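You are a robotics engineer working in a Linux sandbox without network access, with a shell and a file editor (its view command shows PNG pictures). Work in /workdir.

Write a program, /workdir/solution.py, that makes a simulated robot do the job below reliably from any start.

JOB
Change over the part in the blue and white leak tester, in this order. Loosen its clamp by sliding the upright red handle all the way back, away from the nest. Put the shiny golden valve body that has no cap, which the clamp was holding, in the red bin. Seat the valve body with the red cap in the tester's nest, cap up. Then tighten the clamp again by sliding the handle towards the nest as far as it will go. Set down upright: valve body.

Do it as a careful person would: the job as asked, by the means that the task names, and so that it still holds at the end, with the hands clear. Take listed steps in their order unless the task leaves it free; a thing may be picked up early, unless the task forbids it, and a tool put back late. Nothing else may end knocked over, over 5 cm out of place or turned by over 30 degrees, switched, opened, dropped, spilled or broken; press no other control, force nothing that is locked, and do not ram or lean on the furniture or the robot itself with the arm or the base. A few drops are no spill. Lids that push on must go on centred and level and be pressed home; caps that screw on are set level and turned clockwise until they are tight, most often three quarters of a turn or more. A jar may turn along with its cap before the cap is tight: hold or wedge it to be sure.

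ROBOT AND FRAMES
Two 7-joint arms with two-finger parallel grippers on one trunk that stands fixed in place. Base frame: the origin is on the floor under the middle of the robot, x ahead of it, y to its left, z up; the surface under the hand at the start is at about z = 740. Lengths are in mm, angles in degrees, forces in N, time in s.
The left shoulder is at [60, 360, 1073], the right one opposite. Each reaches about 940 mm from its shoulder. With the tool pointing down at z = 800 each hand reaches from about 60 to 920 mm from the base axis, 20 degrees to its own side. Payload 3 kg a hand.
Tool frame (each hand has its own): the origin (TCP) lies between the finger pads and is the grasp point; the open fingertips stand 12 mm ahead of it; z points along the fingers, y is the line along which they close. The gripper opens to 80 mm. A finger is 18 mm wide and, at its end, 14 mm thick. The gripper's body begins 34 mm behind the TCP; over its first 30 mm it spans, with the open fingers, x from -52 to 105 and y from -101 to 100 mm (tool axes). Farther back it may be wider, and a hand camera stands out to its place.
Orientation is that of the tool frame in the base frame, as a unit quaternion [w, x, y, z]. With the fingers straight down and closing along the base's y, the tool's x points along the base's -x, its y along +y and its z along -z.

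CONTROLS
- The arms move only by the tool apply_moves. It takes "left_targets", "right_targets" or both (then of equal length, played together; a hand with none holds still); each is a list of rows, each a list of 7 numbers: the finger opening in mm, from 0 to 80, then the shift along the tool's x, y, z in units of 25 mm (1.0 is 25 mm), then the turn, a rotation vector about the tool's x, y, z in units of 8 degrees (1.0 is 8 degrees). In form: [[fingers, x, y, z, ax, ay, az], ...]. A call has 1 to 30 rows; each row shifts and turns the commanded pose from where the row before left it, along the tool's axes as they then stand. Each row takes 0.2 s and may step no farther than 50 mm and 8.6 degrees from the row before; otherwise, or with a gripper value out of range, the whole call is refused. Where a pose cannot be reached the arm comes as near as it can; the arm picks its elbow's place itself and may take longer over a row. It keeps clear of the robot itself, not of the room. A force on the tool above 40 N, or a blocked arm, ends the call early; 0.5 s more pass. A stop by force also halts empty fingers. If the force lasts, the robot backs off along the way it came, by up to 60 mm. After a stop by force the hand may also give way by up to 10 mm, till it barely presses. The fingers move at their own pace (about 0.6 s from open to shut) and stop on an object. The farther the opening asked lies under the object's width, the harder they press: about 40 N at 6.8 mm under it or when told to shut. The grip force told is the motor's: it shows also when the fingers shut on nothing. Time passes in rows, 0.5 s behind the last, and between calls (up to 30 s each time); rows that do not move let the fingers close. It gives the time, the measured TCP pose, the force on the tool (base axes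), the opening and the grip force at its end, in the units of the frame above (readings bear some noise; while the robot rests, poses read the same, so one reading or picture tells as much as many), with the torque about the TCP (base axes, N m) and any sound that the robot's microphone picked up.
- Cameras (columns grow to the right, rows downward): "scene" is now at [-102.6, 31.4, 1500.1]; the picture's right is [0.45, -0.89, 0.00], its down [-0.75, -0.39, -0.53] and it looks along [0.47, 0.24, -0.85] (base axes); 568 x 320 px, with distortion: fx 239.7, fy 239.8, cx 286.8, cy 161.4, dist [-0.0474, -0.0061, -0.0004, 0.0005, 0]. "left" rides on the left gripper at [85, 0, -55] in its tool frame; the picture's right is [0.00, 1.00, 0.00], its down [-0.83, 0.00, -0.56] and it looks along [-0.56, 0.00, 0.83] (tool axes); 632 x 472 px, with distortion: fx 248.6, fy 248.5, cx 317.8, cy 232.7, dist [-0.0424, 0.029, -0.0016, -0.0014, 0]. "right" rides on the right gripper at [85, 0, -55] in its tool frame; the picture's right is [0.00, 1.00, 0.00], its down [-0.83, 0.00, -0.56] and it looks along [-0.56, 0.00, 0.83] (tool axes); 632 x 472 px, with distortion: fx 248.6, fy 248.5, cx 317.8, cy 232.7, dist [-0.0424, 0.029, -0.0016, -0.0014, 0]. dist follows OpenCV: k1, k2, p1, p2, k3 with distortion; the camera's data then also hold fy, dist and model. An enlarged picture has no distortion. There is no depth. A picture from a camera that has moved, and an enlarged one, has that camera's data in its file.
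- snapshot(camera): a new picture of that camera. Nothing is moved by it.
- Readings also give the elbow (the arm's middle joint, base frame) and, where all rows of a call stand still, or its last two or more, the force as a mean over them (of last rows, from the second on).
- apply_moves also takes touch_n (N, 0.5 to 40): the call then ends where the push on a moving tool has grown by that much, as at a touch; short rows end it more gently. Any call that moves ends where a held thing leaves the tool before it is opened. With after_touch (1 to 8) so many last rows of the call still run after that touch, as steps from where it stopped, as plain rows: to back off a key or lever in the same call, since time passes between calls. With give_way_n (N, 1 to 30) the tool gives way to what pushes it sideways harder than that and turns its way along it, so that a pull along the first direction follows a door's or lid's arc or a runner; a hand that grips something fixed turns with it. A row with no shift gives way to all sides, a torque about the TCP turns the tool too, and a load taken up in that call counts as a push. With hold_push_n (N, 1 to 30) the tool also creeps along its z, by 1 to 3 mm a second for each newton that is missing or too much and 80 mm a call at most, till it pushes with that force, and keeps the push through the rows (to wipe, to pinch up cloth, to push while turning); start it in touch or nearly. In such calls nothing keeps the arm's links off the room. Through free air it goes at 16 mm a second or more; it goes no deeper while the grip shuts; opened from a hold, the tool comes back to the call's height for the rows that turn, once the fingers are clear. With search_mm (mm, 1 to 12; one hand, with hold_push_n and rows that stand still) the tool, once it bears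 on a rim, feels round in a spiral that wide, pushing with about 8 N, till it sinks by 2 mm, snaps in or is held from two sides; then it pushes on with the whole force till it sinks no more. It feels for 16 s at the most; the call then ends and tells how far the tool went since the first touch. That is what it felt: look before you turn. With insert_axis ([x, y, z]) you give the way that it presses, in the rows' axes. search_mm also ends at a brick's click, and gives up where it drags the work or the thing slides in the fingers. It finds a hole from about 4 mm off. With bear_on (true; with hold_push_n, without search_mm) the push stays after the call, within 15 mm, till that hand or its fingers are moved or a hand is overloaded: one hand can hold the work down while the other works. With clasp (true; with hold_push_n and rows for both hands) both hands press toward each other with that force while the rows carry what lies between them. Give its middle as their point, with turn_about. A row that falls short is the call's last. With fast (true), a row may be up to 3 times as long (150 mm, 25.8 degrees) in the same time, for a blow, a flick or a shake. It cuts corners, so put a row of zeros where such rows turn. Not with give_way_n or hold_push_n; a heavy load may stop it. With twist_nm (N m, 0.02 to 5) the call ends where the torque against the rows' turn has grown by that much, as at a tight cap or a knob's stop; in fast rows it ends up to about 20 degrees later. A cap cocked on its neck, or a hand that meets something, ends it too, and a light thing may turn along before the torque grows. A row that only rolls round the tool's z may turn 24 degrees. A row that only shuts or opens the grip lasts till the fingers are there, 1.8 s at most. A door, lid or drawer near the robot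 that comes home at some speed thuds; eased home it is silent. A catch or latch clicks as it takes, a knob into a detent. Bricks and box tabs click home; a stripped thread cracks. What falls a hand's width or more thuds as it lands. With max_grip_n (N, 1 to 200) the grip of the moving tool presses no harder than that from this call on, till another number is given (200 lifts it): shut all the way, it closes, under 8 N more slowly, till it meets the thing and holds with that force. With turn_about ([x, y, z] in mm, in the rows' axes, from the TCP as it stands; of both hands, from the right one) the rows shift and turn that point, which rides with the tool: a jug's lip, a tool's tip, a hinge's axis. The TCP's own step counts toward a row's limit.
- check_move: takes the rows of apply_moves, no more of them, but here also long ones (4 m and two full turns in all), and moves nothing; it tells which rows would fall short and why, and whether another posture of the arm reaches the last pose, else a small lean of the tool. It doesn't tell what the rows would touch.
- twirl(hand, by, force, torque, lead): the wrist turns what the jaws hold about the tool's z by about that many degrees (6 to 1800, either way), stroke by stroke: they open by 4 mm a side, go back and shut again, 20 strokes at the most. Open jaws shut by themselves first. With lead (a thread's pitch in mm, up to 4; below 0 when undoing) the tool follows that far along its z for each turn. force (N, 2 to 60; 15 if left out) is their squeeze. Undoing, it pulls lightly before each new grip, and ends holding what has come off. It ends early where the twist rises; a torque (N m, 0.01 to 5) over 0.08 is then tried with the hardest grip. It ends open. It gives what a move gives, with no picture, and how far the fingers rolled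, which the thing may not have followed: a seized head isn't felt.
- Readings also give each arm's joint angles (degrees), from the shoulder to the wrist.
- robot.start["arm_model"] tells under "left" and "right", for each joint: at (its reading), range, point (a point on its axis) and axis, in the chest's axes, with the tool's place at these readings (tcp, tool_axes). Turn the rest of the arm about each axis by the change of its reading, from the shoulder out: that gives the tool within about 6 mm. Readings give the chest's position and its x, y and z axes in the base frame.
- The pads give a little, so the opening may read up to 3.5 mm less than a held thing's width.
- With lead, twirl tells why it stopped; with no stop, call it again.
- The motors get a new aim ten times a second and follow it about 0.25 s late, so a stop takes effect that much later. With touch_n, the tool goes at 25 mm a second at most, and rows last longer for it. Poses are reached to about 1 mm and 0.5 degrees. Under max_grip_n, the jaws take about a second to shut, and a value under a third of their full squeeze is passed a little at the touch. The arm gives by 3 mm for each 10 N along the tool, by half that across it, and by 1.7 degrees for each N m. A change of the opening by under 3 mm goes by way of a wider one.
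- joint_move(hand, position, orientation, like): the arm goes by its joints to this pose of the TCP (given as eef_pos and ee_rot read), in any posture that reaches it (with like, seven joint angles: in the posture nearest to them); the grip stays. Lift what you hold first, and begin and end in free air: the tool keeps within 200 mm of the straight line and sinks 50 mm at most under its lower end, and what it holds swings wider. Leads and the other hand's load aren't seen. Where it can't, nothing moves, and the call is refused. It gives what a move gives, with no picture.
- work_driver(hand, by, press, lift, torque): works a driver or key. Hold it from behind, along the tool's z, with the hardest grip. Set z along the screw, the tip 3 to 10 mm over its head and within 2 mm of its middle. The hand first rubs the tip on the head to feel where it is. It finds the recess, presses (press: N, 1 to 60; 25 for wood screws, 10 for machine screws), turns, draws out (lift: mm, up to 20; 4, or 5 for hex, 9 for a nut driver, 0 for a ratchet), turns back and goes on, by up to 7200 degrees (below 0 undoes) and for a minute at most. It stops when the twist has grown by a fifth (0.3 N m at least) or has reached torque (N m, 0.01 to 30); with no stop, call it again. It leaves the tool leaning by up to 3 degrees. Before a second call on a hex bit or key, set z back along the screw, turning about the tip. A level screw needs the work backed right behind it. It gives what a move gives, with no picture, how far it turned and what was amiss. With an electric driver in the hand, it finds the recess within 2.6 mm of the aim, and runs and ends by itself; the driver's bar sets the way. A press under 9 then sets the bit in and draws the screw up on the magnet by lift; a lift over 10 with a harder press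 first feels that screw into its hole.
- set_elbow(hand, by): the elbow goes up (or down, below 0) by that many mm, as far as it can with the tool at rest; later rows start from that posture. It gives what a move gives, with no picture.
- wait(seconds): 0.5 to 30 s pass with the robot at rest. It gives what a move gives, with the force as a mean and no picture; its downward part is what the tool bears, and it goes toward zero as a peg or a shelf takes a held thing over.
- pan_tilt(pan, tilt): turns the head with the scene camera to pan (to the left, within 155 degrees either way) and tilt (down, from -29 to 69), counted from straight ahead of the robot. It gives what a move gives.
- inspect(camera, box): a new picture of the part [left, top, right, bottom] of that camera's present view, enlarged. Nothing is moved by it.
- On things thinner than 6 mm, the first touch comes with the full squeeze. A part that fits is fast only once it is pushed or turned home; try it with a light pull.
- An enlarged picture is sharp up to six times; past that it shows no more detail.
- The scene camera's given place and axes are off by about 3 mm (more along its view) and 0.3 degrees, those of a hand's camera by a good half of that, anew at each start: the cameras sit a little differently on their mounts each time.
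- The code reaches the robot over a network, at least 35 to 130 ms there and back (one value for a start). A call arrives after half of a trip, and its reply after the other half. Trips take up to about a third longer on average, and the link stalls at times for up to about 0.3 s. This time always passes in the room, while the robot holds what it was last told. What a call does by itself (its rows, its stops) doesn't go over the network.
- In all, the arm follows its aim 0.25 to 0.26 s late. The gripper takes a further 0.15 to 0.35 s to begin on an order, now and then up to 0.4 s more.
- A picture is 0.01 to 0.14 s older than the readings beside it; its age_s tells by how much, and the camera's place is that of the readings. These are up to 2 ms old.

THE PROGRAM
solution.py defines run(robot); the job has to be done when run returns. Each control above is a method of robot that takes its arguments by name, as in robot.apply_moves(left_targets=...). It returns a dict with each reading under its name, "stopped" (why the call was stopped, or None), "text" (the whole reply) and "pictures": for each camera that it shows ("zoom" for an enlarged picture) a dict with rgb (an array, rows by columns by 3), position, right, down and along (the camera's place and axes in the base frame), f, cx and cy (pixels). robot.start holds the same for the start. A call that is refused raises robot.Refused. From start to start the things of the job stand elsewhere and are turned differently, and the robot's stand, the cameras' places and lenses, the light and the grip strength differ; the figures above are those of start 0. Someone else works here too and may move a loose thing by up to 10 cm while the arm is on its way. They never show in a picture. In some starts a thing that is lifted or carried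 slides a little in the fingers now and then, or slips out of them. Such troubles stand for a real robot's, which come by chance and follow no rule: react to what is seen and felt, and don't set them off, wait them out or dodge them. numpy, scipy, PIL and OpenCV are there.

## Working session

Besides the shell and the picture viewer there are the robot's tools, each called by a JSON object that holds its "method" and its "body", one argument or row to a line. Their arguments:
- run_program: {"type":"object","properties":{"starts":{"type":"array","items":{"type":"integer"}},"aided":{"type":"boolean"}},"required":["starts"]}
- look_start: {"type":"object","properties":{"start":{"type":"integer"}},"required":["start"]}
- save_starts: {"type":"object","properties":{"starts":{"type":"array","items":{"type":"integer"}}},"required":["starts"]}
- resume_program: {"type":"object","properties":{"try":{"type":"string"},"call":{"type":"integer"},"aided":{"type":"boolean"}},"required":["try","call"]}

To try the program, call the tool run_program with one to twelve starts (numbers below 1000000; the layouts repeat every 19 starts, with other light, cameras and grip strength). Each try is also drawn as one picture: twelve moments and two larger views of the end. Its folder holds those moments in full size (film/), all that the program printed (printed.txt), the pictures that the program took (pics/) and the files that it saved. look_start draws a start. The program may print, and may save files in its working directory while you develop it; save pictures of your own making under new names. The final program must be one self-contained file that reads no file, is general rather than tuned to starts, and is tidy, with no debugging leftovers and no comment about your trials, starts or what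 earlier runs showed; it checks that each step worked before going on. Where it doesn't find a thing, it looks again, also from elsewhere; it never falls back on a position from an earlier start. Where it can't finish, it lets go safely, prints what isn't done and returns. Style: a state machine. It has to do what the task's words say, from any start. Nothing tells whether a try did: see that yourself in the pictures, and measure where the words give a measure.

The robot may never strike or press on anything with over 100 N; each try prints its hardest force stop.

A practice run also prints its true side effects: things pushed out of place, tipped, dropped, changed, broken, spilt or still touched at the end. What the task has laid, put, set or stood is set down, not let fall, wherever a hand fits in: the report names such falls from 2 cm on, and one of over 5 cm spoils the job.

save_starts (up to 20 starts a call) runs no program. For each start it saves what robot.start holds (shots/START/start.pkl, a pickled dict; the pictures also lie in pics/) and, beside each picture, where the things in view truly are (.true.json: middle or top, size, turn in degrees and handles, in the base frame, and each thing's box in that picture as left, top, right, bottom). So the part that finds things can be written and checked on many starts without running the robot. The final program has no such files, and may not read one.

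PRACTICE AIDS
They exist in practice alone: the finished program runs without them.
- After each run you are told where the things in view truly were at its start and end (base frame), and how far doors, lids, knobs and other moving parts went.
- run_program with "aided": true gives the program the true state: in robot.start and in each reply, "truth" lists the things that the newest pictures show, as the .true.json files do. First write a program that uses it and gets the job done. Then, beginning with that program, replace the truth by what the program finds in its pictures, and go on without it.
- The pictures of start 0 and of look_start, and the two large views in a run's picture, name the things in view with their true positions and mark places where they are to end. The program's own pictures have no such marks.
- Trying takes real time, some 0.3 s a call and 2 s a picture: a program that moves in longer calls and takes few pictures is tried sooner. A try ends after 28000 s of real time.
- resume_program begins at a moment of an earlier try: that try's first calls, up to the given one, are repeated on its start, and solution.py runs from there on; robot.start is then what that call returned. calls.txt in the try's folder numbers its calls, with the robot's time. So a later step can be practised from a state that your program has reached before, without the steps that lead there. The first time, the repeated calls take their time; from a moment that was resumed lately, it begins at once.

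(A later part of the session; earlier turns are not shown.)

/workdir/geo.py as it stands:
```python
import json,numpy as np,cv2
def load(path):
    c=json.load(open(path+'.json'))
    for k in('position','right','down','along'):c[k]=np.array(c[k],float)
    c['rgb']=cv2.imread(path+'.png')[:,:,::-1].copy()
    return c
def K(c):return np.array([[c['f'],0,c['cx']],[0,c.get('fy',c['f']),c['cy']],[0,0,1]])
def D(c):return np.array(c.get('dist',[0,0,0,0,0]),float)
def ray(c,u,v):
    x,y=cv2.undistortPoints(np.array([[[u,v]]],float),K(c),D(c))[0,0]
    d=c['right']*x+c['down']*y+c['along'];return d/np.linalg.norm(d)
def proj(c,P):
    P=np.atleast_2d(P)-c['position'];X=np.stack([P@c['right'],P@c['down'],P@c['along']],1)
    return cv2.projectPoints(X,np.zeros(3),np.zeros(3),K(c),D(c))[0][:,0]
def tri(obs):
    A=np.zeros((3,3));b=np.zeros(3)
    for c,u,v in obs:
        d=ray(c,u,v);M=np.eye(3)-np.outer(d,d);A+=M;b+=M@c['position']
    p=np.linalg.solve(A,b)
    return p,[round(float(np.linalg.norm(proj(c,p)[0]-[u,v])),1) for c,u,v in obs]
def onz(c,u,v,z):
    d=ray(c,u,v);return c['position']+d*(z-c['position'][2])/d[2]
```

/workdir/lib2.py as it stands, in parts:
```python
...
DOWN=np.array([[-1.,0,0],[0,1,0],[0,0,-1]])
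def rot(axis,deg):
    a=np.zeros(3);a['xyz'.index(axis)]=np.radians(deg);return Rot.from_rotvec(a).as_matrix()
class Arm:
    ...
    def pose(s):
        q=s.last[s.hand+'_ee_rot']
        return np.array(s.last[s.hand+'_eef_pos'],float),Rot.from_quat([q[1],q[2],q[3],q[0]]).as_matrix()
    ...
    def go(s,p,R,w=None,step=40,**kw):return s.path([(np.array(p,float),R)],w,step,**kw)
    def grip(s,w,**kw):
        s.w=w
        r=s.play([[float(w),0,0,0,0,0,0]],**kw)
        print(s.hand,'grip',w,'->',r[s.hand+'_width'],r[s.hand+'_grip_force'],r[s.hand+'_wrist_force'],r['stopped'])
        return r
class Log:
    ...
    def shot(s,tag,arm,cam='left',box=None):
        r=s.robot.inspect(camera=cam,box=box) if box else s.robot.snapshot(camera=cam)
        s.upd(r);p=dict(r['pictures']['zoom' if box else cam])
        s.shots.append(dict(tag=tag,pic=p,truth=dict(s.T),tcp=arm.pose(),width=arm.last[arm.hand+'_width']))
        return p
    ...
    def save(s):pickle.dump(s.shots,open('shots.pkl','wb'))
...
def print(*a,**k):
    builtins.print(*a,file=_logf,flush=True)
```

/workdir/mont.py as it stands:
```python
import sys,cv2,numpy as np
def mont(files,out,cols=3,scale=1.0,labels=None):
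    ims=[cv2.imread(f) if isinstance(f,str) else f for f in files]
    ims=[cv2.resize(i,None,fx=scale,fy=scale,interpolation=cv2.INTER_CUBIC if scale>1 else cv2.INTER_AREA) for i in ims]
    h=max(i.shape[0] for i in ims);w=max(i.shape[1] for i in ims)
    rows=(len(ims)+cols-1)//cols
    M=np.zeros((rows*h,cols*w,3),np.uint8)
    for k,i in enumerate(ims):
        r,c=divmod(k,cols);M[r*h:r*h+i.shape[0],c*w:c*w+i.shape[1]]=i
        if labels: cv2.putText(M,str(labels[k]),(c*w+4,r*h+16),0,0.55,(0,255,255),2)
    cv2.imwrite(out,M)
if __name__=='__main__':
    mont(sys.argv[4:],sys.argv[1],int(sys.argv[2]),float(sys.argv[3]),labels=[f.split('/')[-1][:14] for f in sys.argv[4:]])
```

{"method": "run_program", "body": {
  "starts": [1],
  "aided": true
}}

```text
start 1: the program ran to its end; ended at 130 s after 97 calls; force stops 1, the hardest at 40 N; side effects: none; picture: runs/007_start1/film.png
truly, at the start (base frame, mm): tester clamp middle [740.0, 45.0, 811.0], slid to 27.0 (shut 0.0, open 35.0); cracked valve body middle [740.0, 135.0, 795.0], turned -90.0 degrees; scrap bin middle [396.0, -59.0, 770.0], turned 19.0 degrees; capped valve body middle [400.0, 80.0, 767.0], turned -90.0 degrees; leak tester nest top [740.0, 135.0, 768.0], turned -90.0 degrees; finished parts tray middle [555.0, 200.0, 750.0], turned -90.0 degrees; brass valve blank middle [595.0, 400.0, 771.0], turned -88.0 degrees; rework bin middle [530.0, -250.0, 770.0], turned -88.0 degrees; press ram middle [800.0, -190.0, 966.0], slid to 0.0 (shut 0.0, open 42.0); press lever middle [812.0, -240.0, 1095.0], turned to -0.0 degrees (shut 0.0, open 100.0); brass valve blank middle [525.0, 470.0, 771.0], turned -96.0 degrees; red dust cap middle [400.0, 74.0, 791.0], turned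 -90.0 degrees; blank tray middle [560.0, 470.0, 750.0], turned -90.0 degrees; marking punch middle [800.0, -190.0, 867.0], slid to -0.0 (shut 0.0, open 5.0); air valve lever middle [850.0, 124.0, 924.0], turned to 0.0 degrees (shut 0.0, open 90.0); bench scale tare button middle [739.0, 425.0, 759.0], slid to -0.0 (shut 0.0, open 2.0)
truly, at the end (base frame, mm): tester clamp middle [740.0, 18.0, 811.0], slid to -0.0 (shut 0.0, open 35.0); cracked valve body middle [746.0, 132.0, 796.0], turned -96.0 degrees; scrap bin middle [396.0, -59.0, 770.0], turned 19.0 degrees; capped valve body middle [443.0, 235.0, 760.0], turned -90.0 degrees; leak tester nest top [740.0, 135.0, 768.0], turned -90.0 degrees; red dust cap middle [466.0, 229.0, 753.0], turned -90.0 degrees; finished parts tray middle [555.0, 200.0, 750.0], turned -90.0 degrees; brass valve blank middle [525.0, 470.0, 771.0], turned -96.0 degrees; blank tray middle [560.0, 470.0, 750.0], turned -90.0 degrees; brass valve blank middle [525.0, 540.0, 771.0], turned -86.0 degrees; brass valve blank middle [595.0, 540.0, 771.0], turned 93.0 degrees; small spray bottle middle [300.0, -640.0, 852.0], turned 80.0 degrees; sponge middle [530.0, -430.0, 756.0]; oil jug middle [620.0, -615.0, 812.0], turned 10.0 degrees; air valve lever middle [850.0, 124.0, 924.0], turned to 0.0 degrees (shut 0.0, open 90.0); rework bin middle [530.0, -250.0, 770.0], turned -88.0 degrees
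truly, parts that move: tester clamp slides from 0 (shut) to 35 (open) mm: 27 at the start, 0 to 27.8 on the way, -0 at the end; press ram slides from 0 (shut) to 42 (open) mm: 0 at the start, 0 to 0 on the way, 0 at the end; press lever turns from 0 (shut) to 100 (open) degrees: -0 at the start, -0 to -0 on the way, -0 at the end; marking punch slides from 0 (shut) to 5 (open) mm: -0 at the start, -0 to -0 on the way, -0 at the end; air valve lever turns from 0 (shut) to 90 (open) degrees: 0 at the start, 0 to 0 on the way, 0 at the end; bench scale tare button slides from 0 (shut) to 2 (open) mm: -0 at the start, -0 to -0 on the way, -0 at the end; test button slides from 0 (shut) to 4 (open) mm: -0 at the start, -0 to -0 on the way, -0 at the end
```

```bash
cd /workdir; grep -e "   cap " -e stopped -e ound -e "grip 0" runs/007_start1/log.txt | sed -e "s/'size.*55.0\],//; s/stopped in row/stop/" | cut -c1-140
```

```text
left grip 0 -> 22.0 32.1 [0.1, -0.7, 0.0] None
t11.3 l go [740. -36. 850.] err [-0.9 12.8  0. ] 0.04 F [-4.4, 2.1, 0.0] w 22.0 31.6 stop 10 (left hand): the force on the tool changed by a
t19.7 l go [740. 129. 817.] err [ 0.5 -0.1  5.3] 0.4 F [-0.8, 0.4, -0.4] w 30.0 0.4 stop 9 (left hand): the force on the tool changed by as 
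left grip 0 -> 17.7 32.3 [0.9, -0.6, 0.0] None
   cap off [ -1.    5.7 -27.3]
t29.2 l go [745.  129.3 817.3] err [-0.5 -0.1  5.6] 0.28 F [-0.6, -0.2, -2.7] w 17.7 32.2 stop 16 (left hand): the force on the tool changed
   cap test 4 0 0 [ 4.  0. 27.] -90.0 0 [-0.6, -0.2, -2.7]
t36.8 l go [747.4 128.6 818.2] err [0.9 0.2 7.9] 0.28 F [-0.5, -0.5, -3.3] w 17.7 31.7 stop 15 (left hand): the force on the tool changed by
   cap test 7 0 0 [ 7.  0. 30.] -90.0 1 [-0.5, -0.5, -3.3]
t44.0 l go [751.4 129.3 817.4] err [-0.2 -0.5 13.5] 0.58 F [0.3, 0.4, -2.9] w 17.7 31.8 stop 14 (left hand): the force on the tool changed b
   cap test 10 0 0 [10.  0. 35.] -90.0 1 [0.3, 0.4, -2.9]
t51.8 l go [741.6 125.1 817.1] err [ 0.3 -0.5  7.8] 0.34 F [-0.5, -0.2, -2.6] w 17.7 31.9 stop 16 (left hand): the force on the tool changed
   cap test 0 -4 0 [ 1. -5. 29.] -90.0 1 [-0.5, -0.2, -2.6]
t59.5 l go [741.4 121.8 822.7] err [0.  0.4 7. ] 0.38 F [-0.7, -0.3, -2.8] w 17.5 32.3 stop 16 (left hand): the force on the tool changed by
   cap test 0 -7 0 [ 0. -7. 29.] -93.0 2 [-0.7, -0.3, -2.8]
t64.6 l go [741.9 133.8 822.7] err [-0.3 -0.2 44.6] 0.56 F [-0.4, -0.4, -3.2] w 17.5 31.6 stop 3 (left hand): the force on the tool changed 
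   cap test 0 4 0 [ 0.  5. 67.] -93.0 3 [-0.4, -0.4, -3.2]
t71.8 l go [742.7 129.4 822.4] err [-0.  -0.9  5.9] 0.35 F [0.8, 0.9, -2.3] w 17.3 32.8 stop 15 (left hand): the force on the tool changed b
   cap test 0 0 8 [ 0. -1. 28.] -88.0 3 [0.8, 0.9, -2.3]
t79.5 l go [742.9 129.6 823.4] err [ 0.3 -0.4  5.3] 0.13 F [-0.6, -1.2, -2.9] w 17.4 31.3 stop 16 (left hand): the force on the tool changed
   cap test 0 0 15 [ 0.  0. 28.] -86.0 4 [-0.6, -1.2, -2.9]
t86.0 l go [741.7 129.1 823.2] err [ 0.2 -1.  14.1] 0.36 F [0.3, -1.0, -2.9] w 17.4 31.8 stop 9 (left hand): the force on the tool changed b
left grip 0 -> 24.4 32.0 [-0.1, 0.1, -0.2] None
t104.1 l go [404.9 230.  791.2] err [ 0.4 -0.7  5.1] 0.19 F [0.3, -0.4, -3.0] w 24.4 32.2 stop 10 (left hand): the force on the tool changed
   cap [397. 229. 791.] {'name': 'capped valve body', 'centre': [397.0, 235.0, 767.0],  'yaw': -90.0, 'tilt': 0, 'foot_top_z': [740.0, 795.0
left grip 0 -> 24.4 32.0 [-0.6, 0.8, 0.4] None
t121.1 l go [408.6 230.  790.4] err [ 0.6 -0.1  5.9] 0.29 F [-0.1, -0.2, -2.5] w 24.4 32.1 stop 10 (left hand): the force on the tool change
left grip 50 -> 50.4 0.0 [-0.2, 0.0, 0.0] stop 1 (left hand): the force on the tool passed its limit at 40 N (the readings are from after th
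   cap [466. 229. 753.] {'name': 'capped valve body', 'centre': [443.0, 235.0, 760.0],  'yaw': -90.0, 'tilt': 107, 'foot_top_z': [731.0, 789
```

```bash
cd /workdir; cat > solution.py <<'E'
exec(open('/workdir/lib2.py').read())
def run(robot):
    G=Log(robot)
    try: job(robot,G)
    finally: G.save()
def job(robot,G):
    L=Arm(robot,'left');Rr=Arm(robot,'right')
    Rr.go([400,-480,1120],DOWN);L.last=Rr.last
    name='capped valve body'
    for a in [-25,-35,-45,25,40,50,60]:
        R=rot('y',a)@DOWN
        x=420 if a<0 else 300
        L.go([x,250,850],R,20)
        L.go([x,250,800],R,touch_n=6)
        if not L.last['stopped']:L.go([x,250,735],R,step=5,touch_n=6,settle=0)
        print('   cap support',a,L.pose()[0][2]-740,L.last['left_torque'],L.last['left_wrist_force'],L.last['left_elbow'])
        L.go([x,250,850],R)
    def axis():
        c=G.c(name);cap=G.c('red dust cap');ax=rot('z',G.T[name]['yaw'])[:,0]
        u=cap-c-6*ax;u/=np.linalg.norm(u)
        return c-6.3*u,np.degrees(np.arctan2(u[0],u[2]))
    for a in [10,20,30,40,45,55,60,70,80,90]:
        o,roll=axis();print('   cap roll now',roll,o)
        o[2]=761
        d=a-roll
        t0=np.clip(-d/2,-25,40);t1=t0+d
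        if t1<-25:t0+=-25-t1;t1=-25
        if t0>52:t0=52;t1=t0+d
        if t1<-26:print('cannot');break
        R0=rot('y',t0)@DOWN;R1=rot('y',t1)@DOWN
        L.go(o-R0[:,2]*80,R0,80);L.go(o-R0[:,2]*10,R0,step=10,touch_n=8);L.grip(0);robot.wait(seconds=0.5)
        L.go(o-R0[:,2]*10+[0,0,25],R0,step=10)
        o=np.array([380,230,761.])
        L.go(o-R1[:,2]*10+[0,0,20],R1,step=25)
        L.go(o-R1[:,2]*10+[0,0,-6],R1,step=3,touch_n=4,settle=0)
        G.shot('x',L);t=G.T[name]['tilt']
        L.grip(62);robot.wait(seconds=1.5);G.shot('x',L);print('   cap set',a,t,'->',G.T[name]['tilt'])
        L.grip(80);p,_=L.pose();L.go(p-R1[:,2]*80,R1);G.shot('x',L);print('   cap then',G.T[name]['tilt'])
E
```

```text
(no output)
```

{"method": "run_program", "body": {
  "starts": [4],
  "aided": true
}}

```text
start 4: the program crashed; ended at 45 s after 29 calls; force stops 0; side effects: none; picture: runs/008_start4/film.png
truly, at the start (base frame, mm): tester clamp middle [740.0, 45.0, 811.0], slid to 27.0 (shut 0.0, open 35.0); cracked valve body middle [740.0, 135.0, 795.0], turned -90.0 degrees; scrap bin middle [363.0, -240.0, 770.0], turned 114.0 degrees; capped valve body middle [400.0, 80.0, 767.0], turned -90.0 degrees; leak tester nest top [740.0, 135.0, 768.0], turned -90.0 degrees; press lever middle [812.0, -240.0, 1095.0], turned to -0.0 degrees (shut 0.0, open 100.0); press ram middle [800.0, -190.0, 966.0], slid to 0.0 (shut 0.0, open 42.0); air valve lever middle [850.0, 124.0, 924.0], turned to 0.0 degrees (shut 0.0, open 90.0); marking punch middle [800.0, -190.0, 867.0], slid to -0.0 (shut 0.0, open 5.0); test button middle [850.0, 30.0, 897.0], slid to -0.0 (shut 0.0, open 4.0); finished parts tray middle [555.0, 200.0, 750.0], turned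 -90.0 degrees; rework bin middle [530.0, -250.0, 770.0], turned -88.0 degrees; brass valve blank middle [595.0, 400.0, 771.0], turned -88.0 degrees; deburring brush middle [870.0, -430.0, 883.0], turned to 0.0 degrees (shut 0.0, open 360.0); brush switch middle [747.0, -430.0, 780.0], turned to -30.0 degrees (shut -30.0, open 30.0); sponge middle [530.0, -430.0, 756.0]
truly, at the end (base frame, mm): tester clamp middle [740.0, 45.0, 811.0], slid to 27.0 (shut 0.0, open 35.0); cracked valve body middle [740.0, 135.0, 795.0], turned -90.0 degrees; scrap bin middle [363.0, -240.0, 770.0], turned 114.0 degrees; capped valve body middle [400.0, 80.0, 767.0], turned -90.0 degrees; leak tester nest top [740.0, 135.0, 768.0], turned -90.0 degrees; red dust cap middle [400.0, 74.0, 791.0], turned -90.0 degrees; finished parts tray middle [555.0, 200.0, 750.0], turned -90.0 degrees; brass valve blank middle [595.0, 400.0, 771.0], turned -88.0 degrees; brass valve blank middle [525.0, 470.0, 771.0], turned -96.0 degrees; small spray bottle trigger middle [295.0, -670.0, 920.0], turned to -0.0 degrees (shut 0.0, open 20.0); blank tray middle [560.0, 470.0, 750.0], turned -90.0 degrees; brass valve blank middle [525.0, 540.0, 771.0], turned -86.0 degrees; small spray bottle middle [300.0, -640.0, 852.0], turned 80.0 degrees; brass valve blank middle [595.0, 540.0, 771.0], turned 93.0 degrees; sponge middle [530.0, -430.0, 756.0]; bench scale tare button middle [739.0, 425.0, 759.0], slid to -0.0 (shut 0.0, open 2.0)
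truly, parts that move: tester clamp slides from 0 (shut) to 35 (open) mm: 27 at the start, 27 to 27 on the way, 27 at the end; press lever turns from 0 (shut) to 100 (open) degrees: -0 at the start, -0 to -0 on the way, -0 at the end; press ram slides from 0 (shut) to 42 (open) mm: 0 at the start, 0 to 0 on the way, 0 at the end; air valve lever turns from 0 (shut) to 90 (open) degrees: 0 at the start, 0 to 0 on the way, 0 at the end; marking punch slides from 0 (shut) to 5 (open) mm: -0 at the start, -0 to -0 on the way, -0 at the end; test button slides from 0 (shut) to 4 (open) mm: -0 at the start, -0 to -0 on the way, -0 at the end; deburring brush turns from 0 (shut) to 360 (open) degrees: 0 at the start, 0 to 0 on the way, 0 at the end; brush switch turns from -30 (shut) to 30 (open) degrees: -30 at the start, -30 to -30 on the way, -30 at the end
Traceback (most recent call last):
  File "solution.py", line 4, in run
    try: job(robot,G)
         ~~~^^^^^^^^^
  File "solution.py", line 23, in job
    o,roll=axis();print('   cap roll now',roll,o)
           ~~~~^^
  File "solution.py", line 19, in axis
    c=G.c(name);cap=G.c('red dust cap');ax=rot('z',G.T[name]['yaw'])[:,0]
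                    ~~~^^^^^^^^^^^^^^^^
  File "<string>", line 58, in c
KeyError: 'red dust cap'
```

```bash
cd /workdir; grep -e "   cap " -e "limit" -e cannot -e "grip 0" runs/008_start4/log.txt | cut -c1-140
```

```text
   cap support -25 15.0 [-0.01, 0.0, 0.0] [1.3, -0.1, 0.7] [236.3, 593.9, 1222.9]
   cap support -35 15.100000000000023 [-0.01, -0.02, -0.04] [0.2, -0.7, 0.3] [215.5, 631.3, 1172.8]
   cap support -45 32.5 [0.02, 0.0, -0.01] [0.0, 0.1, -0.6] [205.3, 633.8, 1174.1]
   cap support 25 104.39999999999998 [-0.02, -0.02, -0.01] [-0.1, 0.1, -0.9] [81.5, 677.8, 1004.0]
   cap support 40 104.39999999999998 [-0.01, -0.03, -0.02] [0.3, 0.0, -0.6] [81.5, 677.8, 1004.0]
   cap support 50 104.39999999999998 [-0.01, 0.04, 0.0] [0.6, 0.6, 0.1] [81.5, 677.8, 1004.0]
   cap support 60 104.39999999999998 [0.02, 0.01, 0.01] [0.3, 0.5, 0.3] [81.5, 677.8, 1004.0]
```

```bash
cd /workdir; sed -n 12,24p runs/008_start4/log.txt | cut -c1-330
```

```text
t24.3 l go [420. 250. 850.] err [-0.2 -0.3  0.9] 0.37 F [-0.26, -0.25, -0.1] w 20.3 0.0  
t27.3 l go [420. 250. 800.] err [ 0.1  0.2 -0.4] 0.25 F [0.19, 0.26, 0.1] w 20.3 0.0  
t29.4 l go [420. 250. 735.] err [-0.2  0.5 37.5] 0.35 F [0.0, 0.1, -0.6] w 20.3 0.1 stopped in row 7 (left hand): the force on the tool changed by as much as was asked; the commanded pose now lies on the row's line, as far along as the tool got 
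   cap support -45 32.5 [0.02, 0.0, -0.01] [0.0, 0.1, -0.6] [205.3, 633.8, 1174.1]
t30.7 l go [420. 250. 850.] err [-1.1  0.3 -0.4] 0.31 F [0.11, -0.02, 0.66] w 20.3 0.1  
t32.8 l go [300. 250. 850.] err [92.7  0.5  0.2] 55.02 F [0.2, -0.4, -0.9] w 20.3 0.1  
t33.6 l go [300. 250. 800.] err [92.8  0.5 50.2] 55.02 F [-0.3, 0.5, 0.0] w 20.3 0.0  
t34.5 l go [300. 250. 735.] err [8.940e+01 1.000e-01 1.094e+02] 52.66 F [-0.1, 0.1, -0.9] w 20.3 0.0  
   cap support 25 104.39999999999998 [-0.02, -0.02, -0.01] [-0.1, 0.1, -0.9] [81.5, 677.8, 1004.0]
t35.3 l go [300. 250. 850.] err [89.3  0.1 -5.6] 52.66 F [-0.5, 0.5, 0.6] w 20.3 0.1  
t36.1 l go [300. 250. 850.] err [89.3  0.1 -5.6] 67.66 F [0.2, 0.5, -1.4] w 20.3 0.0  
t36.9 l go [300. 250. 800.] err [89.3  0.1 44.4] 67.66 F [0.1, 0.0, 0.8] w 20.3 0.2  
t37.6 l go [300. 250. 735.] err [8.930e+01 1.000e-01 1.094e+02] 67.66 F [0.3, 0.0, -0.6] w 20.3 0.0  
```

```bash
cd /workdir; cat > solution.py <<'E'
exec(open('/workdir/lib2.py').read())
def run(robot):
    G=Log(robot)
    try: job(robot,G)
    finally: G.save()
def job(robot,G):
    L=Arm(robot,'left');Rr=Arm(robot,'right')
    Rr.go([400,-480,1120],DOWN);L.last=Rr.last
    name='capped valve body'
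    Z=rot('z',-90)
    r=robot.check_move(left_targets=[[80,0,0,4,0,0,0],[80,-20,0,0,0,0,0]]);print(r)
    r=robot.check_move(left_targets=[[80,0,0,4,0,0,0]]);print(r)
    for a in [40,50,60,70]:
        R=Z@rot('y',a)@DOWN
        x=380
        L.go([x,200,850],R,20)
        L.go([x,200,830],R,touch_n=6)
        if not L.last['stopped']:L.go([x,200,735],R,step=5,touch_n=6,settle=0)
        print('   cap support',a,L.pose()[0][2]-740,L.last['left_joint angles'],L.last['left_elbow'])
        L.go([x,200,850],R)
    L.go([400,80,900],DOWN,80);G.shot('x',L)
    def axis():
        c=G.c(name);cap=G.c('red dust cap');ax=rot('z',G.T[name]['yaw'])[:,0]
        u=cap-c-6*ax;u/=np.linalg.norm(u)
        Z=rot('z',G.T[name]['yaw']+90);v=Z.T@u
        return c-6.3*u,np.degrees(np.arctan2(v[0],v[2])),Z
    for a in [10,20,30,40,45,55,60,70,80,90]:
        o,roll,Z0=axis();print('   cap roll now',roll,o)
        o[2]=761
        d=a-roll
        t0=np.clip(-d/2,-35,40);t1=t0+d
        if t1<-38:t0+=-38-t1;t1=-38
        if t0>52:t0=52;t1=t0+d
        if t1<-39:print('cannot');break
        R0=Z0@rot('y',t0)@DOWN;R1=Z@rot('y',t1)@DOWN
        L.go(o-R0[:,2]*80,R0,80);L.go(o-R0[:,2]*10,R0,step=10,touch_n=8);L.grip(0);robot.wait(seconds=0.5)
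        L.go(o-R0[:,2]*10+[0,0,25],R0,step=10)
        o=np.array([380,200,761.])
        L.go(o-R1[:,2]*10+[0,0,20],R1,step=25)
        L.go(o-R1[:,2]*10+[0,0,-6],R1,step=3,touch_n=4,settle=0)
        G.shot('x',L);t=G.T[name]['tilt']
        L.grip(62);robot.wait(seconds=1.5);G.shot('x',L);print('   cap set',a,t,'->',G.T[name]['tilt'])
        L.grip(80);p,_=L.pose();L.go(p-R1[:,2]*80,R1);G.shot('x',L);print('   cap then',G.T[name]['tilt'])
E
```

```text
(no output)
```

{"method": "run_program", "body": {
  "starts": [4],
  "aided": true
}}

```text
start 4: the program ran to its end; ended at 249 s after 161 calls; force stops 0; side effects: none; picture: runs/009_start4/film.png
truly, at the start (base frame, mm): tester clamp middle [740.0, 45.0, 811.0], slid to 27.0 (shut 0.0, open 35.0); cracked valve body middle [740.0, 135.0, 795.0], turned -90.0 degrees; scrap bin middle [363.0, -240.0, 770.0], turned 114.0 degrees; capped valve body middle [400.0, 80.0, 767.0], turned -90.0 degrees; leak tester nest top [740.0, 135.0, 768.0], turned -90.0 degrees; press lever middle [812.0, -240.0, 1095.0], turned to -0.0 degrees (shut 0.0, open 100.0); press ram middle [800.0, -190.0, 966.0], slid to 0.0 (shut 0.0, open 42.0); air valve lever middle [850.0, 124.0, 924.0], turned to 0.0 degrees (shut 0.0, open 90.0); marking punch middle [800.0, -190.0, 867.0], slid to -0.0 (shut 0.0, open 5.0); test button middle [850.0, 30.0, 897.0], slid to -0.0 (shut 0.0, open 4.0); finished parts tray middle [555.0, 200.0, 750.0], turned -90.0 degrees; rework bin middle [530.0, -250.0, 770.0], turned -88.0 degrees; brass valve blank middle [595.0, 400.0, 771.0], turned -88.0 degrees; deburring brush middle [870.0, -430.0, 883.0], turned to 0.0 degrees (shut 0.0, open 360.0); brush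 switch middle [747.0, -430.0, 780.0], turned to -30.0 degrees (shut -30.0, open 30.0); sponge middle [530.0, -430.0, 756.0]
truly, at the end (base frame, mm): tester clamp middle [740.0, 45.0, 811.0], slid to 27.0 (shut 0.0, open 35.0); cracked valve body middle [740.0, 135.0, 795.0], turned -90.0 degrees; scrap bin middle [363.0, -240.0, 770.0], turned 114.0 degrees; capped valve body middle [380.0, 187.0, 760.0], turned -180.0 degrees; leak tester nest top [740.0, 135.0, 768.0], turned -90.0 degrees; red dust cap middle [374.0, 164.0, 753.0], turned -180.0 degrees; finished parts tray middle [555.0, 200.0, 750.0], turned -90.0 degrees; small spray bottle trigger middle [295.0, -670.0, 920.0], turned to -0.0 degrees (shut 0.0, open 20.0); blank tray middle [560.0, 470.0, 750.0], turned -90.0 degrees; small spray bottle middle [300.0, -640.0, 852.0], turned 80.0 degrees; sponge middle [530.0, -430.0, 756.0]; oil jug middle [620.0, -615.0, 812.0], turned 10.0 degrees; rework bin middle [530.0, -250.0, 770.0], turned -88.0 degrees
truly, parts that move: tester clamp slides from 0 (shut) to 35 (open) mm: 27 at the start, 27 to 27 on the way, 27 at the end; press lever turns from 0 (shut) to 100 (open) degrees: -0 at the start, -0 to -0 on the way, -0 at the end; press ram slides from 0 (shut) to 42 (open) mm: 0 at the start, 0 to 0 on the way, 0 at the end; air valve lever turns from 0 (shut) to 90 (open) degrees: 0 at the start, 0 to 0 on the way, 0 at the end; marking punch slides from 0 (shut) to 5 (open) mm: -0 at the start, -0 to -0 on the way, -0 at the end; test button slides from 0 (shut) to 4 (open) mm: -0 at the start, -0 to -0 on the way, -0 at the end; deburring brush turns from 0 (shut) to 360 (open) degrees: 0 at the start, 0 to 0 on the way, 0 at the end;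 brush switch turns from -30 (shut) to 30 (open) degrees: -30 at the start, -30 to -30 on the way, -30 at the end
```

```bash
cd /workdir; grep -e "   cap " -e "limit" -e cannot -e "grip 0" runs/009_start4/log.txt | cut -c1-140; sed -n 2,3p runs/009_start4/log.txt | cut -c1-900
```

```text
   cap support 40 15.200000000000045 [22.0, 26.1, 14.3, 141.0, -49.1, 53.1, -9.5] [250.9, 262.2, 1320.5]
   cap support 50 14.799999999999955 [25.0, 30.9, 15.0, 135.5, -48.7, 65.0, -7.6] [259.6, 244.1, 1301.0]
   cap support 60 36.299999999999955 [28.2, 32.9, 15.6, 131.3, -47.3, 77.5, -7.2] [258.9, 226.9, 1294.2]
   cap support 70 58.39999999999998 [31.4, 35.4, 15.3, 126.9, -46.1, 89.2, -7.2] [260.5, 212.7, 1286.4]
   cap roll now -0.24998572151150944 [401.02748728  74.00023988 760.70005997]
left grip 0 -> 54.1 21.2 [-0.6, -0.8, 0.4] None
   cap set 10 10 -> 0
   cap then 0
   cap roll now 1.754177324633719e-15 [380.  203.  760.7]
left grip 0 -> 53.8 20.9 [0.5, -0.6, 0.5] None
   cap set 20 20 -> 107
   cap then 107
   cap roll now 106.92751306414705 [380.         164.02704545 761.83431818]
left grip 0 -> 53.6 20.5 [0.6, 1.3, 0.1] None
   cap set 30 29 -> 107
   cap then 107
   cap roll now 106.92751306414705 [379.         170.02704545 761.83431818]
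left grip 0 -> 53.7 21.9 [-0.1, -0.2, 0.1] None
   cap set 40 40 -> 37
   cap then 37
   cap roll now 36.38435181583589 [381.         202.73715394 761.92814822]
left grip 0 -> 53.8 21.1 [0.8, -0.5, -0.2] None
   cap set 45 46 -> 107
   cap then 107
   cap roll now 107.65012421993013 [379.         173.00343241 761.91018304]
left grip 0 -> 54.0 21.5 [-0.1, -0.8, -1.2] None
   cap set 55 54 -> 107
   cap then 107
   cap roll now 106.92751306414705 [380.         178.02704545 761.83431818]
left grip 0 -> 53.8 20.8 [0.6, -0.9, -0.5] None
   cap set 60 60 -> 60
   cap then 60
   cap roll now 59.03624346792648 [380.26986235 199.397247   760.7616518 ]
left grip 0 -> 53.9 21.1 [0.3, -0.7, 0.0] None
   cap set 70 71 -> 107
   cap then 107
   cap roll now 106.92751306414705 [380.         184.02704545 761.83431818]
left grip 0 -> 53.8 20.9 [-0.3, 0.0, -0.6] None
   cap set 80 80 -> 107
   cap then 107
   cap roll now 106.92751306414705 [380.         188.02704545 761.83431818]
left grip 0 -> 53.9 21.2 [0.2, -0.3, -0.8] None
   cap set 90 89 -> 107
   cap then 107
{'stopped': None, 'text': 'left hand would fall short: row 2 (row 2: the arm is stretched; short by 286.0 mm and 0.0 degrees; no clear posture reaches the last pose from here)', 'left hand would fall short': 'row 2 (row 2: the arm is stretched; short by 286.0 mm and 0.0 degrees; no clear posture reaches the last pose from here)', 'truth': [{'name': 'tester clamp', 'centre': [740.0, 45.0, 811.0], 'handles': [[740.0, 4.0, 845.0]], 'moves': 'slides', 'axis': [0.0, 1.0, 0.0], 'now': 27.0, 'shut_open': [0.0, 35.0]}, {'name': 'cracked valve body', 'centre': [740.0, 135.0, 795.0], 'size': [54.0, 43.0, 55.0], 'yaw': -90.0, 'tilt': 0, 'foot_top_z': [768.0, 823.0]}, {'name': 'scrap bin', 'centre': [363.0, -240.0, 770.0], 'size': [125.0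, 125.0, 60.0], 'yaw': 114.0, 'tilt': 0, 'foot_top_z': [740.0, 800.0]}, {'name': 'capped valve body', 'centre': [400.0, 80.0, 767.0], 'size': [54.0, 43.0, 55.0], 'ya
{'stopped': None, 'text': 'every row is in reach', 'every row is in reach': '', 'truth': [{'name': 'tester clamp', 'centre': [740.0, 45.0, 811.0], 'handles': [[740.0, 4.0, 845.0]], 'moves': 'slides', 'axis': [0.0, 1.0, 0.0], 'now': 27.0, 'shut_open': [0.0, 35.0]}, {'name': 'cracked valve body', 'centre': [740.0, 135.0, 795.0], 'size': [54.0, 43.0, 55.0], 'yaw': -90.0, 'tilt': 0, 'foot_top_z': [768.0, 823.0]}, {'name': 'scrap bin', 'centre': [363.0, -240.0, 770.0], 'size': [125.0, 125.0, 60.0], 'yaw': 114.0, 'tilt': 0, 'foot_top_z': [740.0, 800.0]}, {'name': 'capped valve body', 'centre': [400.0, 80.0, 767.0], 'size': [54.0, 43.0, 55.0], 'yaw': -90.0, 'tilt': 0, 'foot_top_z': [740.0, 795.0]}, {'name': 'leak tester nest', 'top': [740.0, 135.0, 768.0], 'size': [60.0, 49.0], 'yaw': -90.0}, {'name': 'air valve lever', 'centre': [850.0, 124.0, 924.0], 'handles': [[850.0, 106.0, 924.0]], 'moves
```

```bash
cd /workdir; cat > data.py <<'E'
import pickle,glob,re
def shots(tags=None,runs=('004','005')):
    out=[]
    for r in runs:
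        for f in sorted(glob.glob(f'/workdir/runs/{r}_start*/shots.pkl'),key=lambda f:int(re.search(r'start(\d+)',f).group(1))):
            s=int(re.search(r'start(\d+)',f).group(1))
            for x in pickle.load(open(f,'rb')):
                if tags is None or x['tag'] in tags:x['start']=s;out.append(x)
    return out
E
python3 -c "
from data import *
from mont import mont
S=shots(['survey'])[:6]+shots(['over bin'])[:3]+shots(['over nest'])[3:6]
mont([x['pic']['rgb'][::-1,::-1,::-1].copy() for x in S],'v/a.png',3,0.9,[x['start'] for x in S])
"
```

```text
(no output)
```

View /workdir/v/a.png

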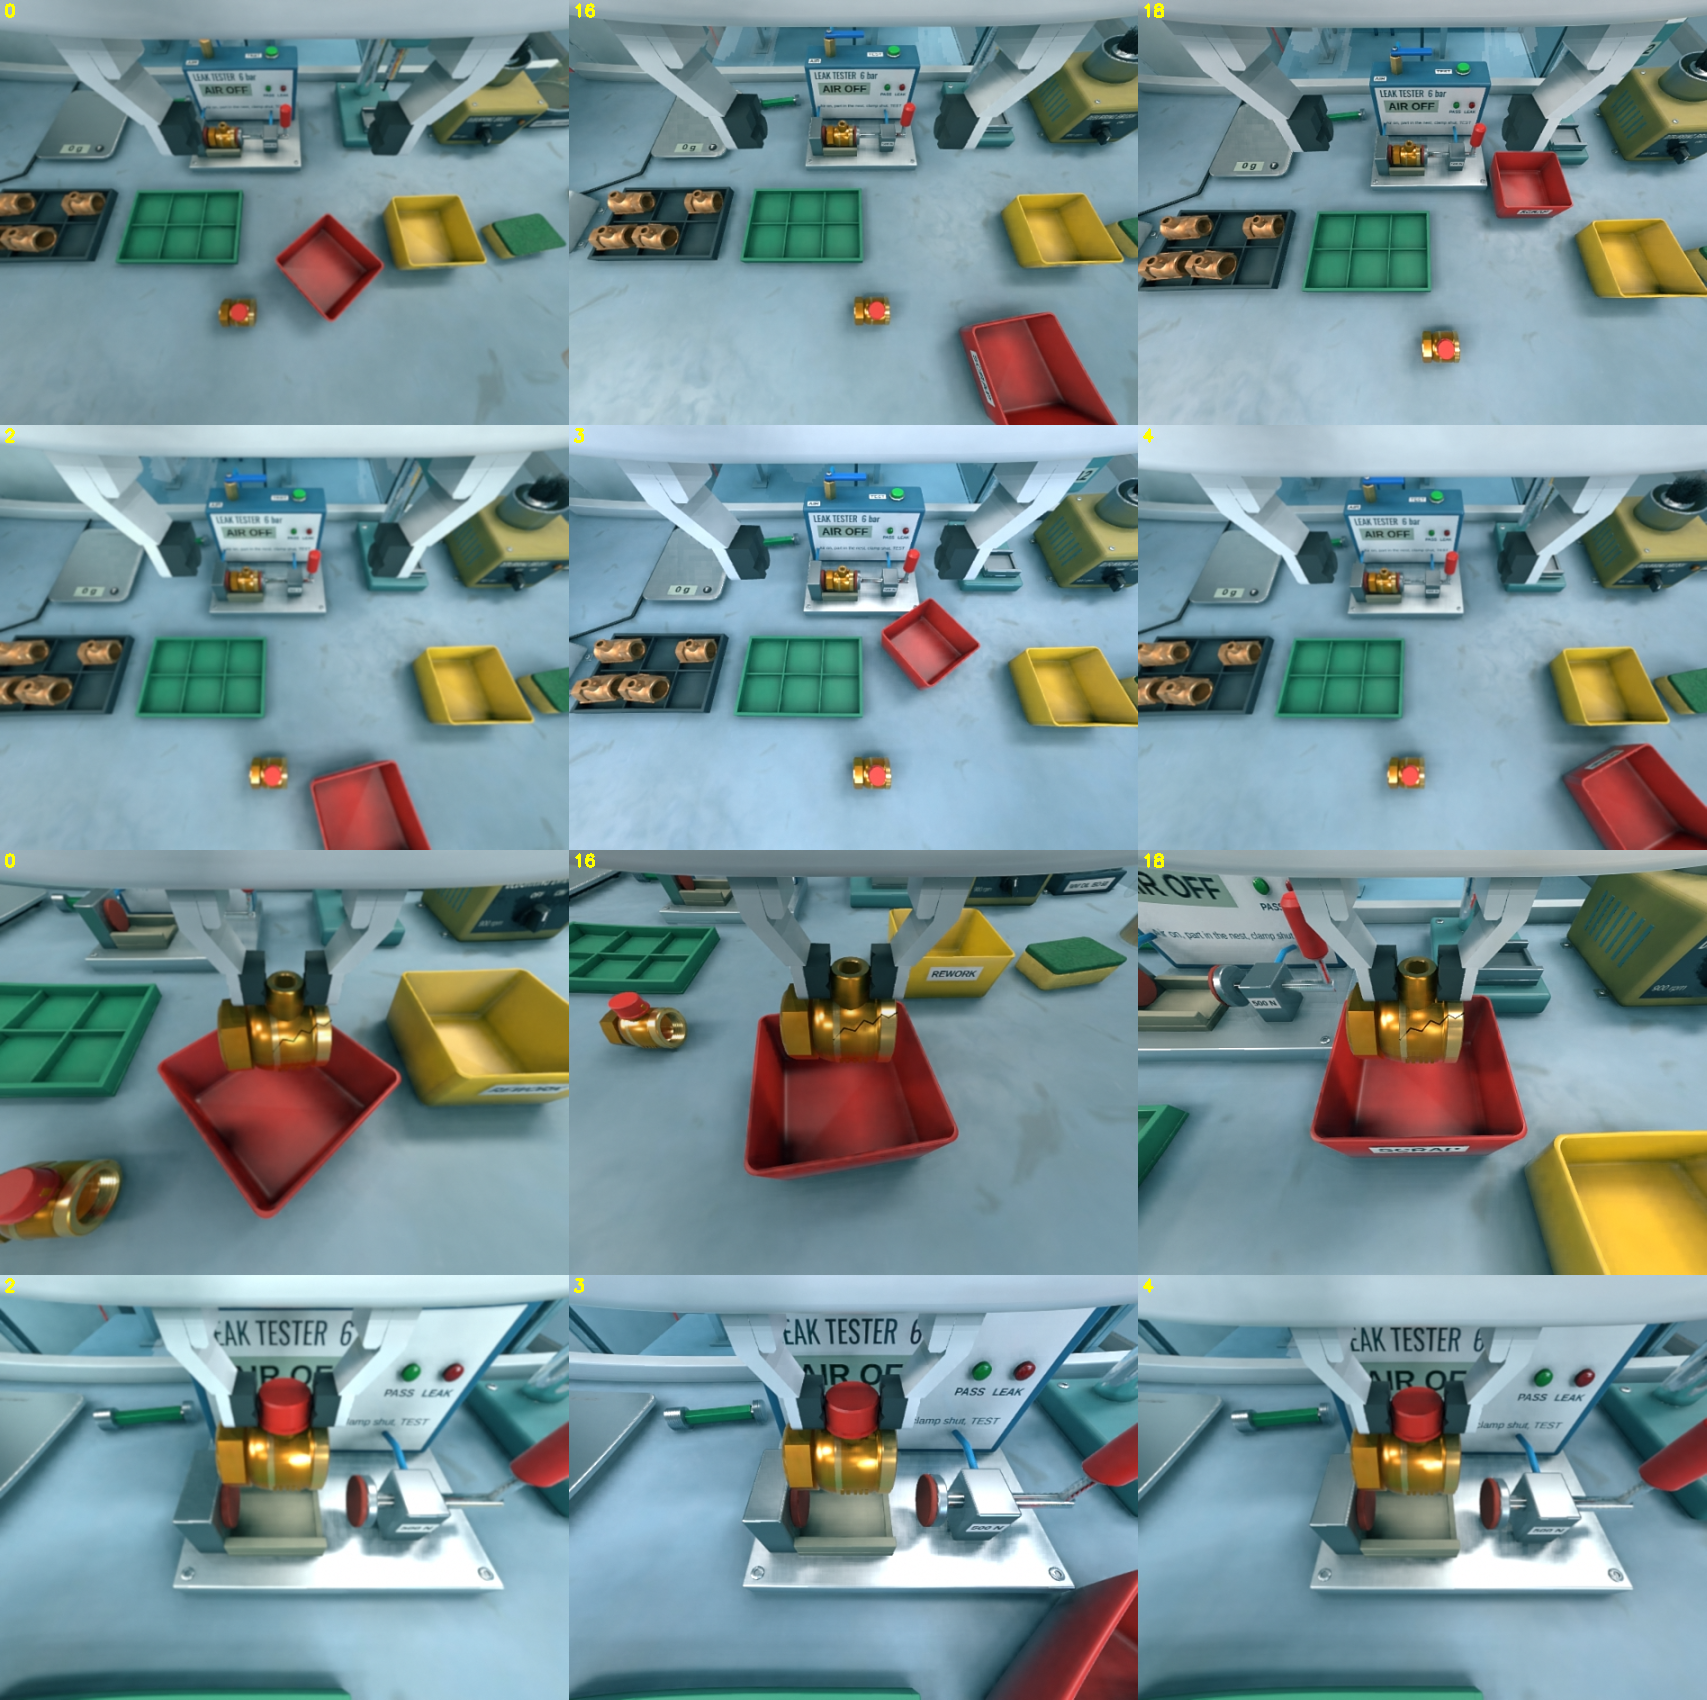

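```bash
cd /workdir; cat > t3.py <<'E'
from data import *
from geo import *
import pickle
def samp(c,P,r=1):
    u,v=proj(c,np.array(P,float))[0];u=int(round(u));v=int(round(v))
    return np.median(c['rgb'][v-r:v+r+1,u-r:u+r+1].reshape(-1,3),0).astype(int)
for x in shots(['empty nest']):
    c=x['pic'];n=np.array(x['truth']['leak tester nest']['top'])
    print(x['start'],'table',*samp(c,n+[-80,0,-28],3),'|wallF',*samp(c,n+[-31,0,0]),'|wallT',*samp(c,n+[-28,0,12]),'|floor',*samp(c,n+[5,0,0],3),'|seal',*samp(c,n+[0,30,21]),'|plate',*samp(c,n+[-45,0,-12]),'|body',*np.median(c['rgb'][450:470,250:400].reshape(-1,3),0).astype(int))
for s in range(19):
    d=pickle.load(open(f'shots/{s}/start.pkl','rb'))
    print(s,[tuple(int(v) for v in np.median(d['pictures'][k]['rgb'].reshape(-1,3),0)) for k in('left','right','scene')],d['pictures']['left']['f'],d['pictures']['left']['dist'][:2])
E
python3 t3.py
```

```text
0 table 97 125 135 |wallF 62 81 71 |wallT 131 136 114 |floor 113 117 99 |seal 74 38 33 |plate 201 207 199 |body 144 163 169
16 table 125 159 172 |wallF 55 76 68 |wallT 159 164 142 |floor 127 135 115 |seal 68 38 34 |plate 219 233 228 |body 146 171 175
18 table 120 151 164 |wallF 63 83 71 |wallT 146 148 128 |floor 118 123 105 |seal 62 36 32 |plate 188 197 196 |body 134 154 157
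2 table 121 160 176 |wallF 97 119 105 |wallT 159 170 147 |floor 126 137 118 |seal 102 54 47 |plate 189 206 206 |body 203 231 236
3 table 125 161 183 |wallF 78 103 98 |wallT 170 175 158 |floor 138 146 131 |seal 83 46 44 |plate 255 255 255 |body 172 198 216
4 table 115 150 165 |wallF 78 100 90 |wallT 144 153 134 |floor 125 132 116 |seal 88 46 43 |plate 209 220 220 |body 174 195 205
5 table 132 174 197 |wallF 94 120 114 |wallT 169 181 164 |floor 145 157 142 |seal 82 48 46 |plate 255 255 255 |body 204 240 255
6 table 109 144 165 |wallF 56 78 70 |wallT 136 144 132 |floor 113 122 110 |seal 73 39 37 |plate 195 211 220 |body 123 144 152
7 table 114 147 165 |wallF 86 106 98 |wallT 155 159 142 |floor 134 139 123 |seal 87 45 41 |plate 250 249 251 |body 176 199 210
8 table 84 114 134 |wallF 51 72 67 |wallT 111 119 112 |floor 91 101 93 |seal 61 32 31 |plate 164 178 189 |body 119 139 154
0 [(116, 139, 146), (116, 141, 142), (111, 149, 158)] 248.6 [-0.0424  0.029 ]
1 [(98, 135, 151), (93, 122, 137), (90, 122, 136)] 248.6 [-0.0424  0.029 ]
2 [(118, 154, 162), (114, 143, 151), (84, 119, 130)] 248.6 [-0.0424  0.029 ]
3 [(141, 179, 196), (113, 139, 146), (119, 151, 165)] 248.6 [-0.0424  0.029 ]
4 [(115, 151, 160), (111, 144, 155), (82, 110, 117)] 248.6 [-0.0424  0.029 ]
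5 [(134, 168, 186), (108, 136, 145), (90, 124, 142)] 248.6 [-0.0424  0.029 ]
6 [(106, 137, 149), (116, 148, 164), (117, 149, 163)] 248.6 [-0.0424  0.029 ]
7 [(100, 132, 143), (115, 144, 156), (87, 121, 133)] 248.6 [-0.0424  0.029 ]
8 [(80, 103, 118), (117, 145, 162), (113, 150, 176)] 248.6 [-0.0424  0.029 ]
9 [(146, 184, 211), (114, 143, 155), (100, 133, 148)] 248.6 [-0.0424  0.029 ]
10 [(99, 118, 129), (113, 139, 147), (88, 117, 131)] 248.6 [-0.0424  0.029 ]
11 [(100, 130, 141), (118, 139, 145), (104, 131, 141)] 248.6 [-0.0424  0.029 ]
12 [(117, 162, 177), (123, 156, 174), (102, 141, 157)] 248.6 [-0.0424  0.029 ]
13 [(126, 160, 174), (119, 153, 173), (106, 143, 164)] 248.6 [-0.0424  0.029 ]
14 [(133, 159, 167), (122, 143, 153), (121, 153, 165)] 248.6 [-0.0424  0.029 ]
15 [(95, 133, 146), (107, 134, 142), (112, 140, 146)] 248.6 [-0.0424  0.029 ]
16 [(113, 139, 144), (113, 130, 136), (106, 133, 142)] 248.6 [-0.0424  0.029 ]
17 [(118, 162, 174), (131, 150, 157), (113, 147, 163)] 248.6 [-0.0424  0.029 ]
18 [(104, 135, 139), (128, 151, 152), (112, 136, 144)] 248.6 [-0.0424  0.029 ]
```

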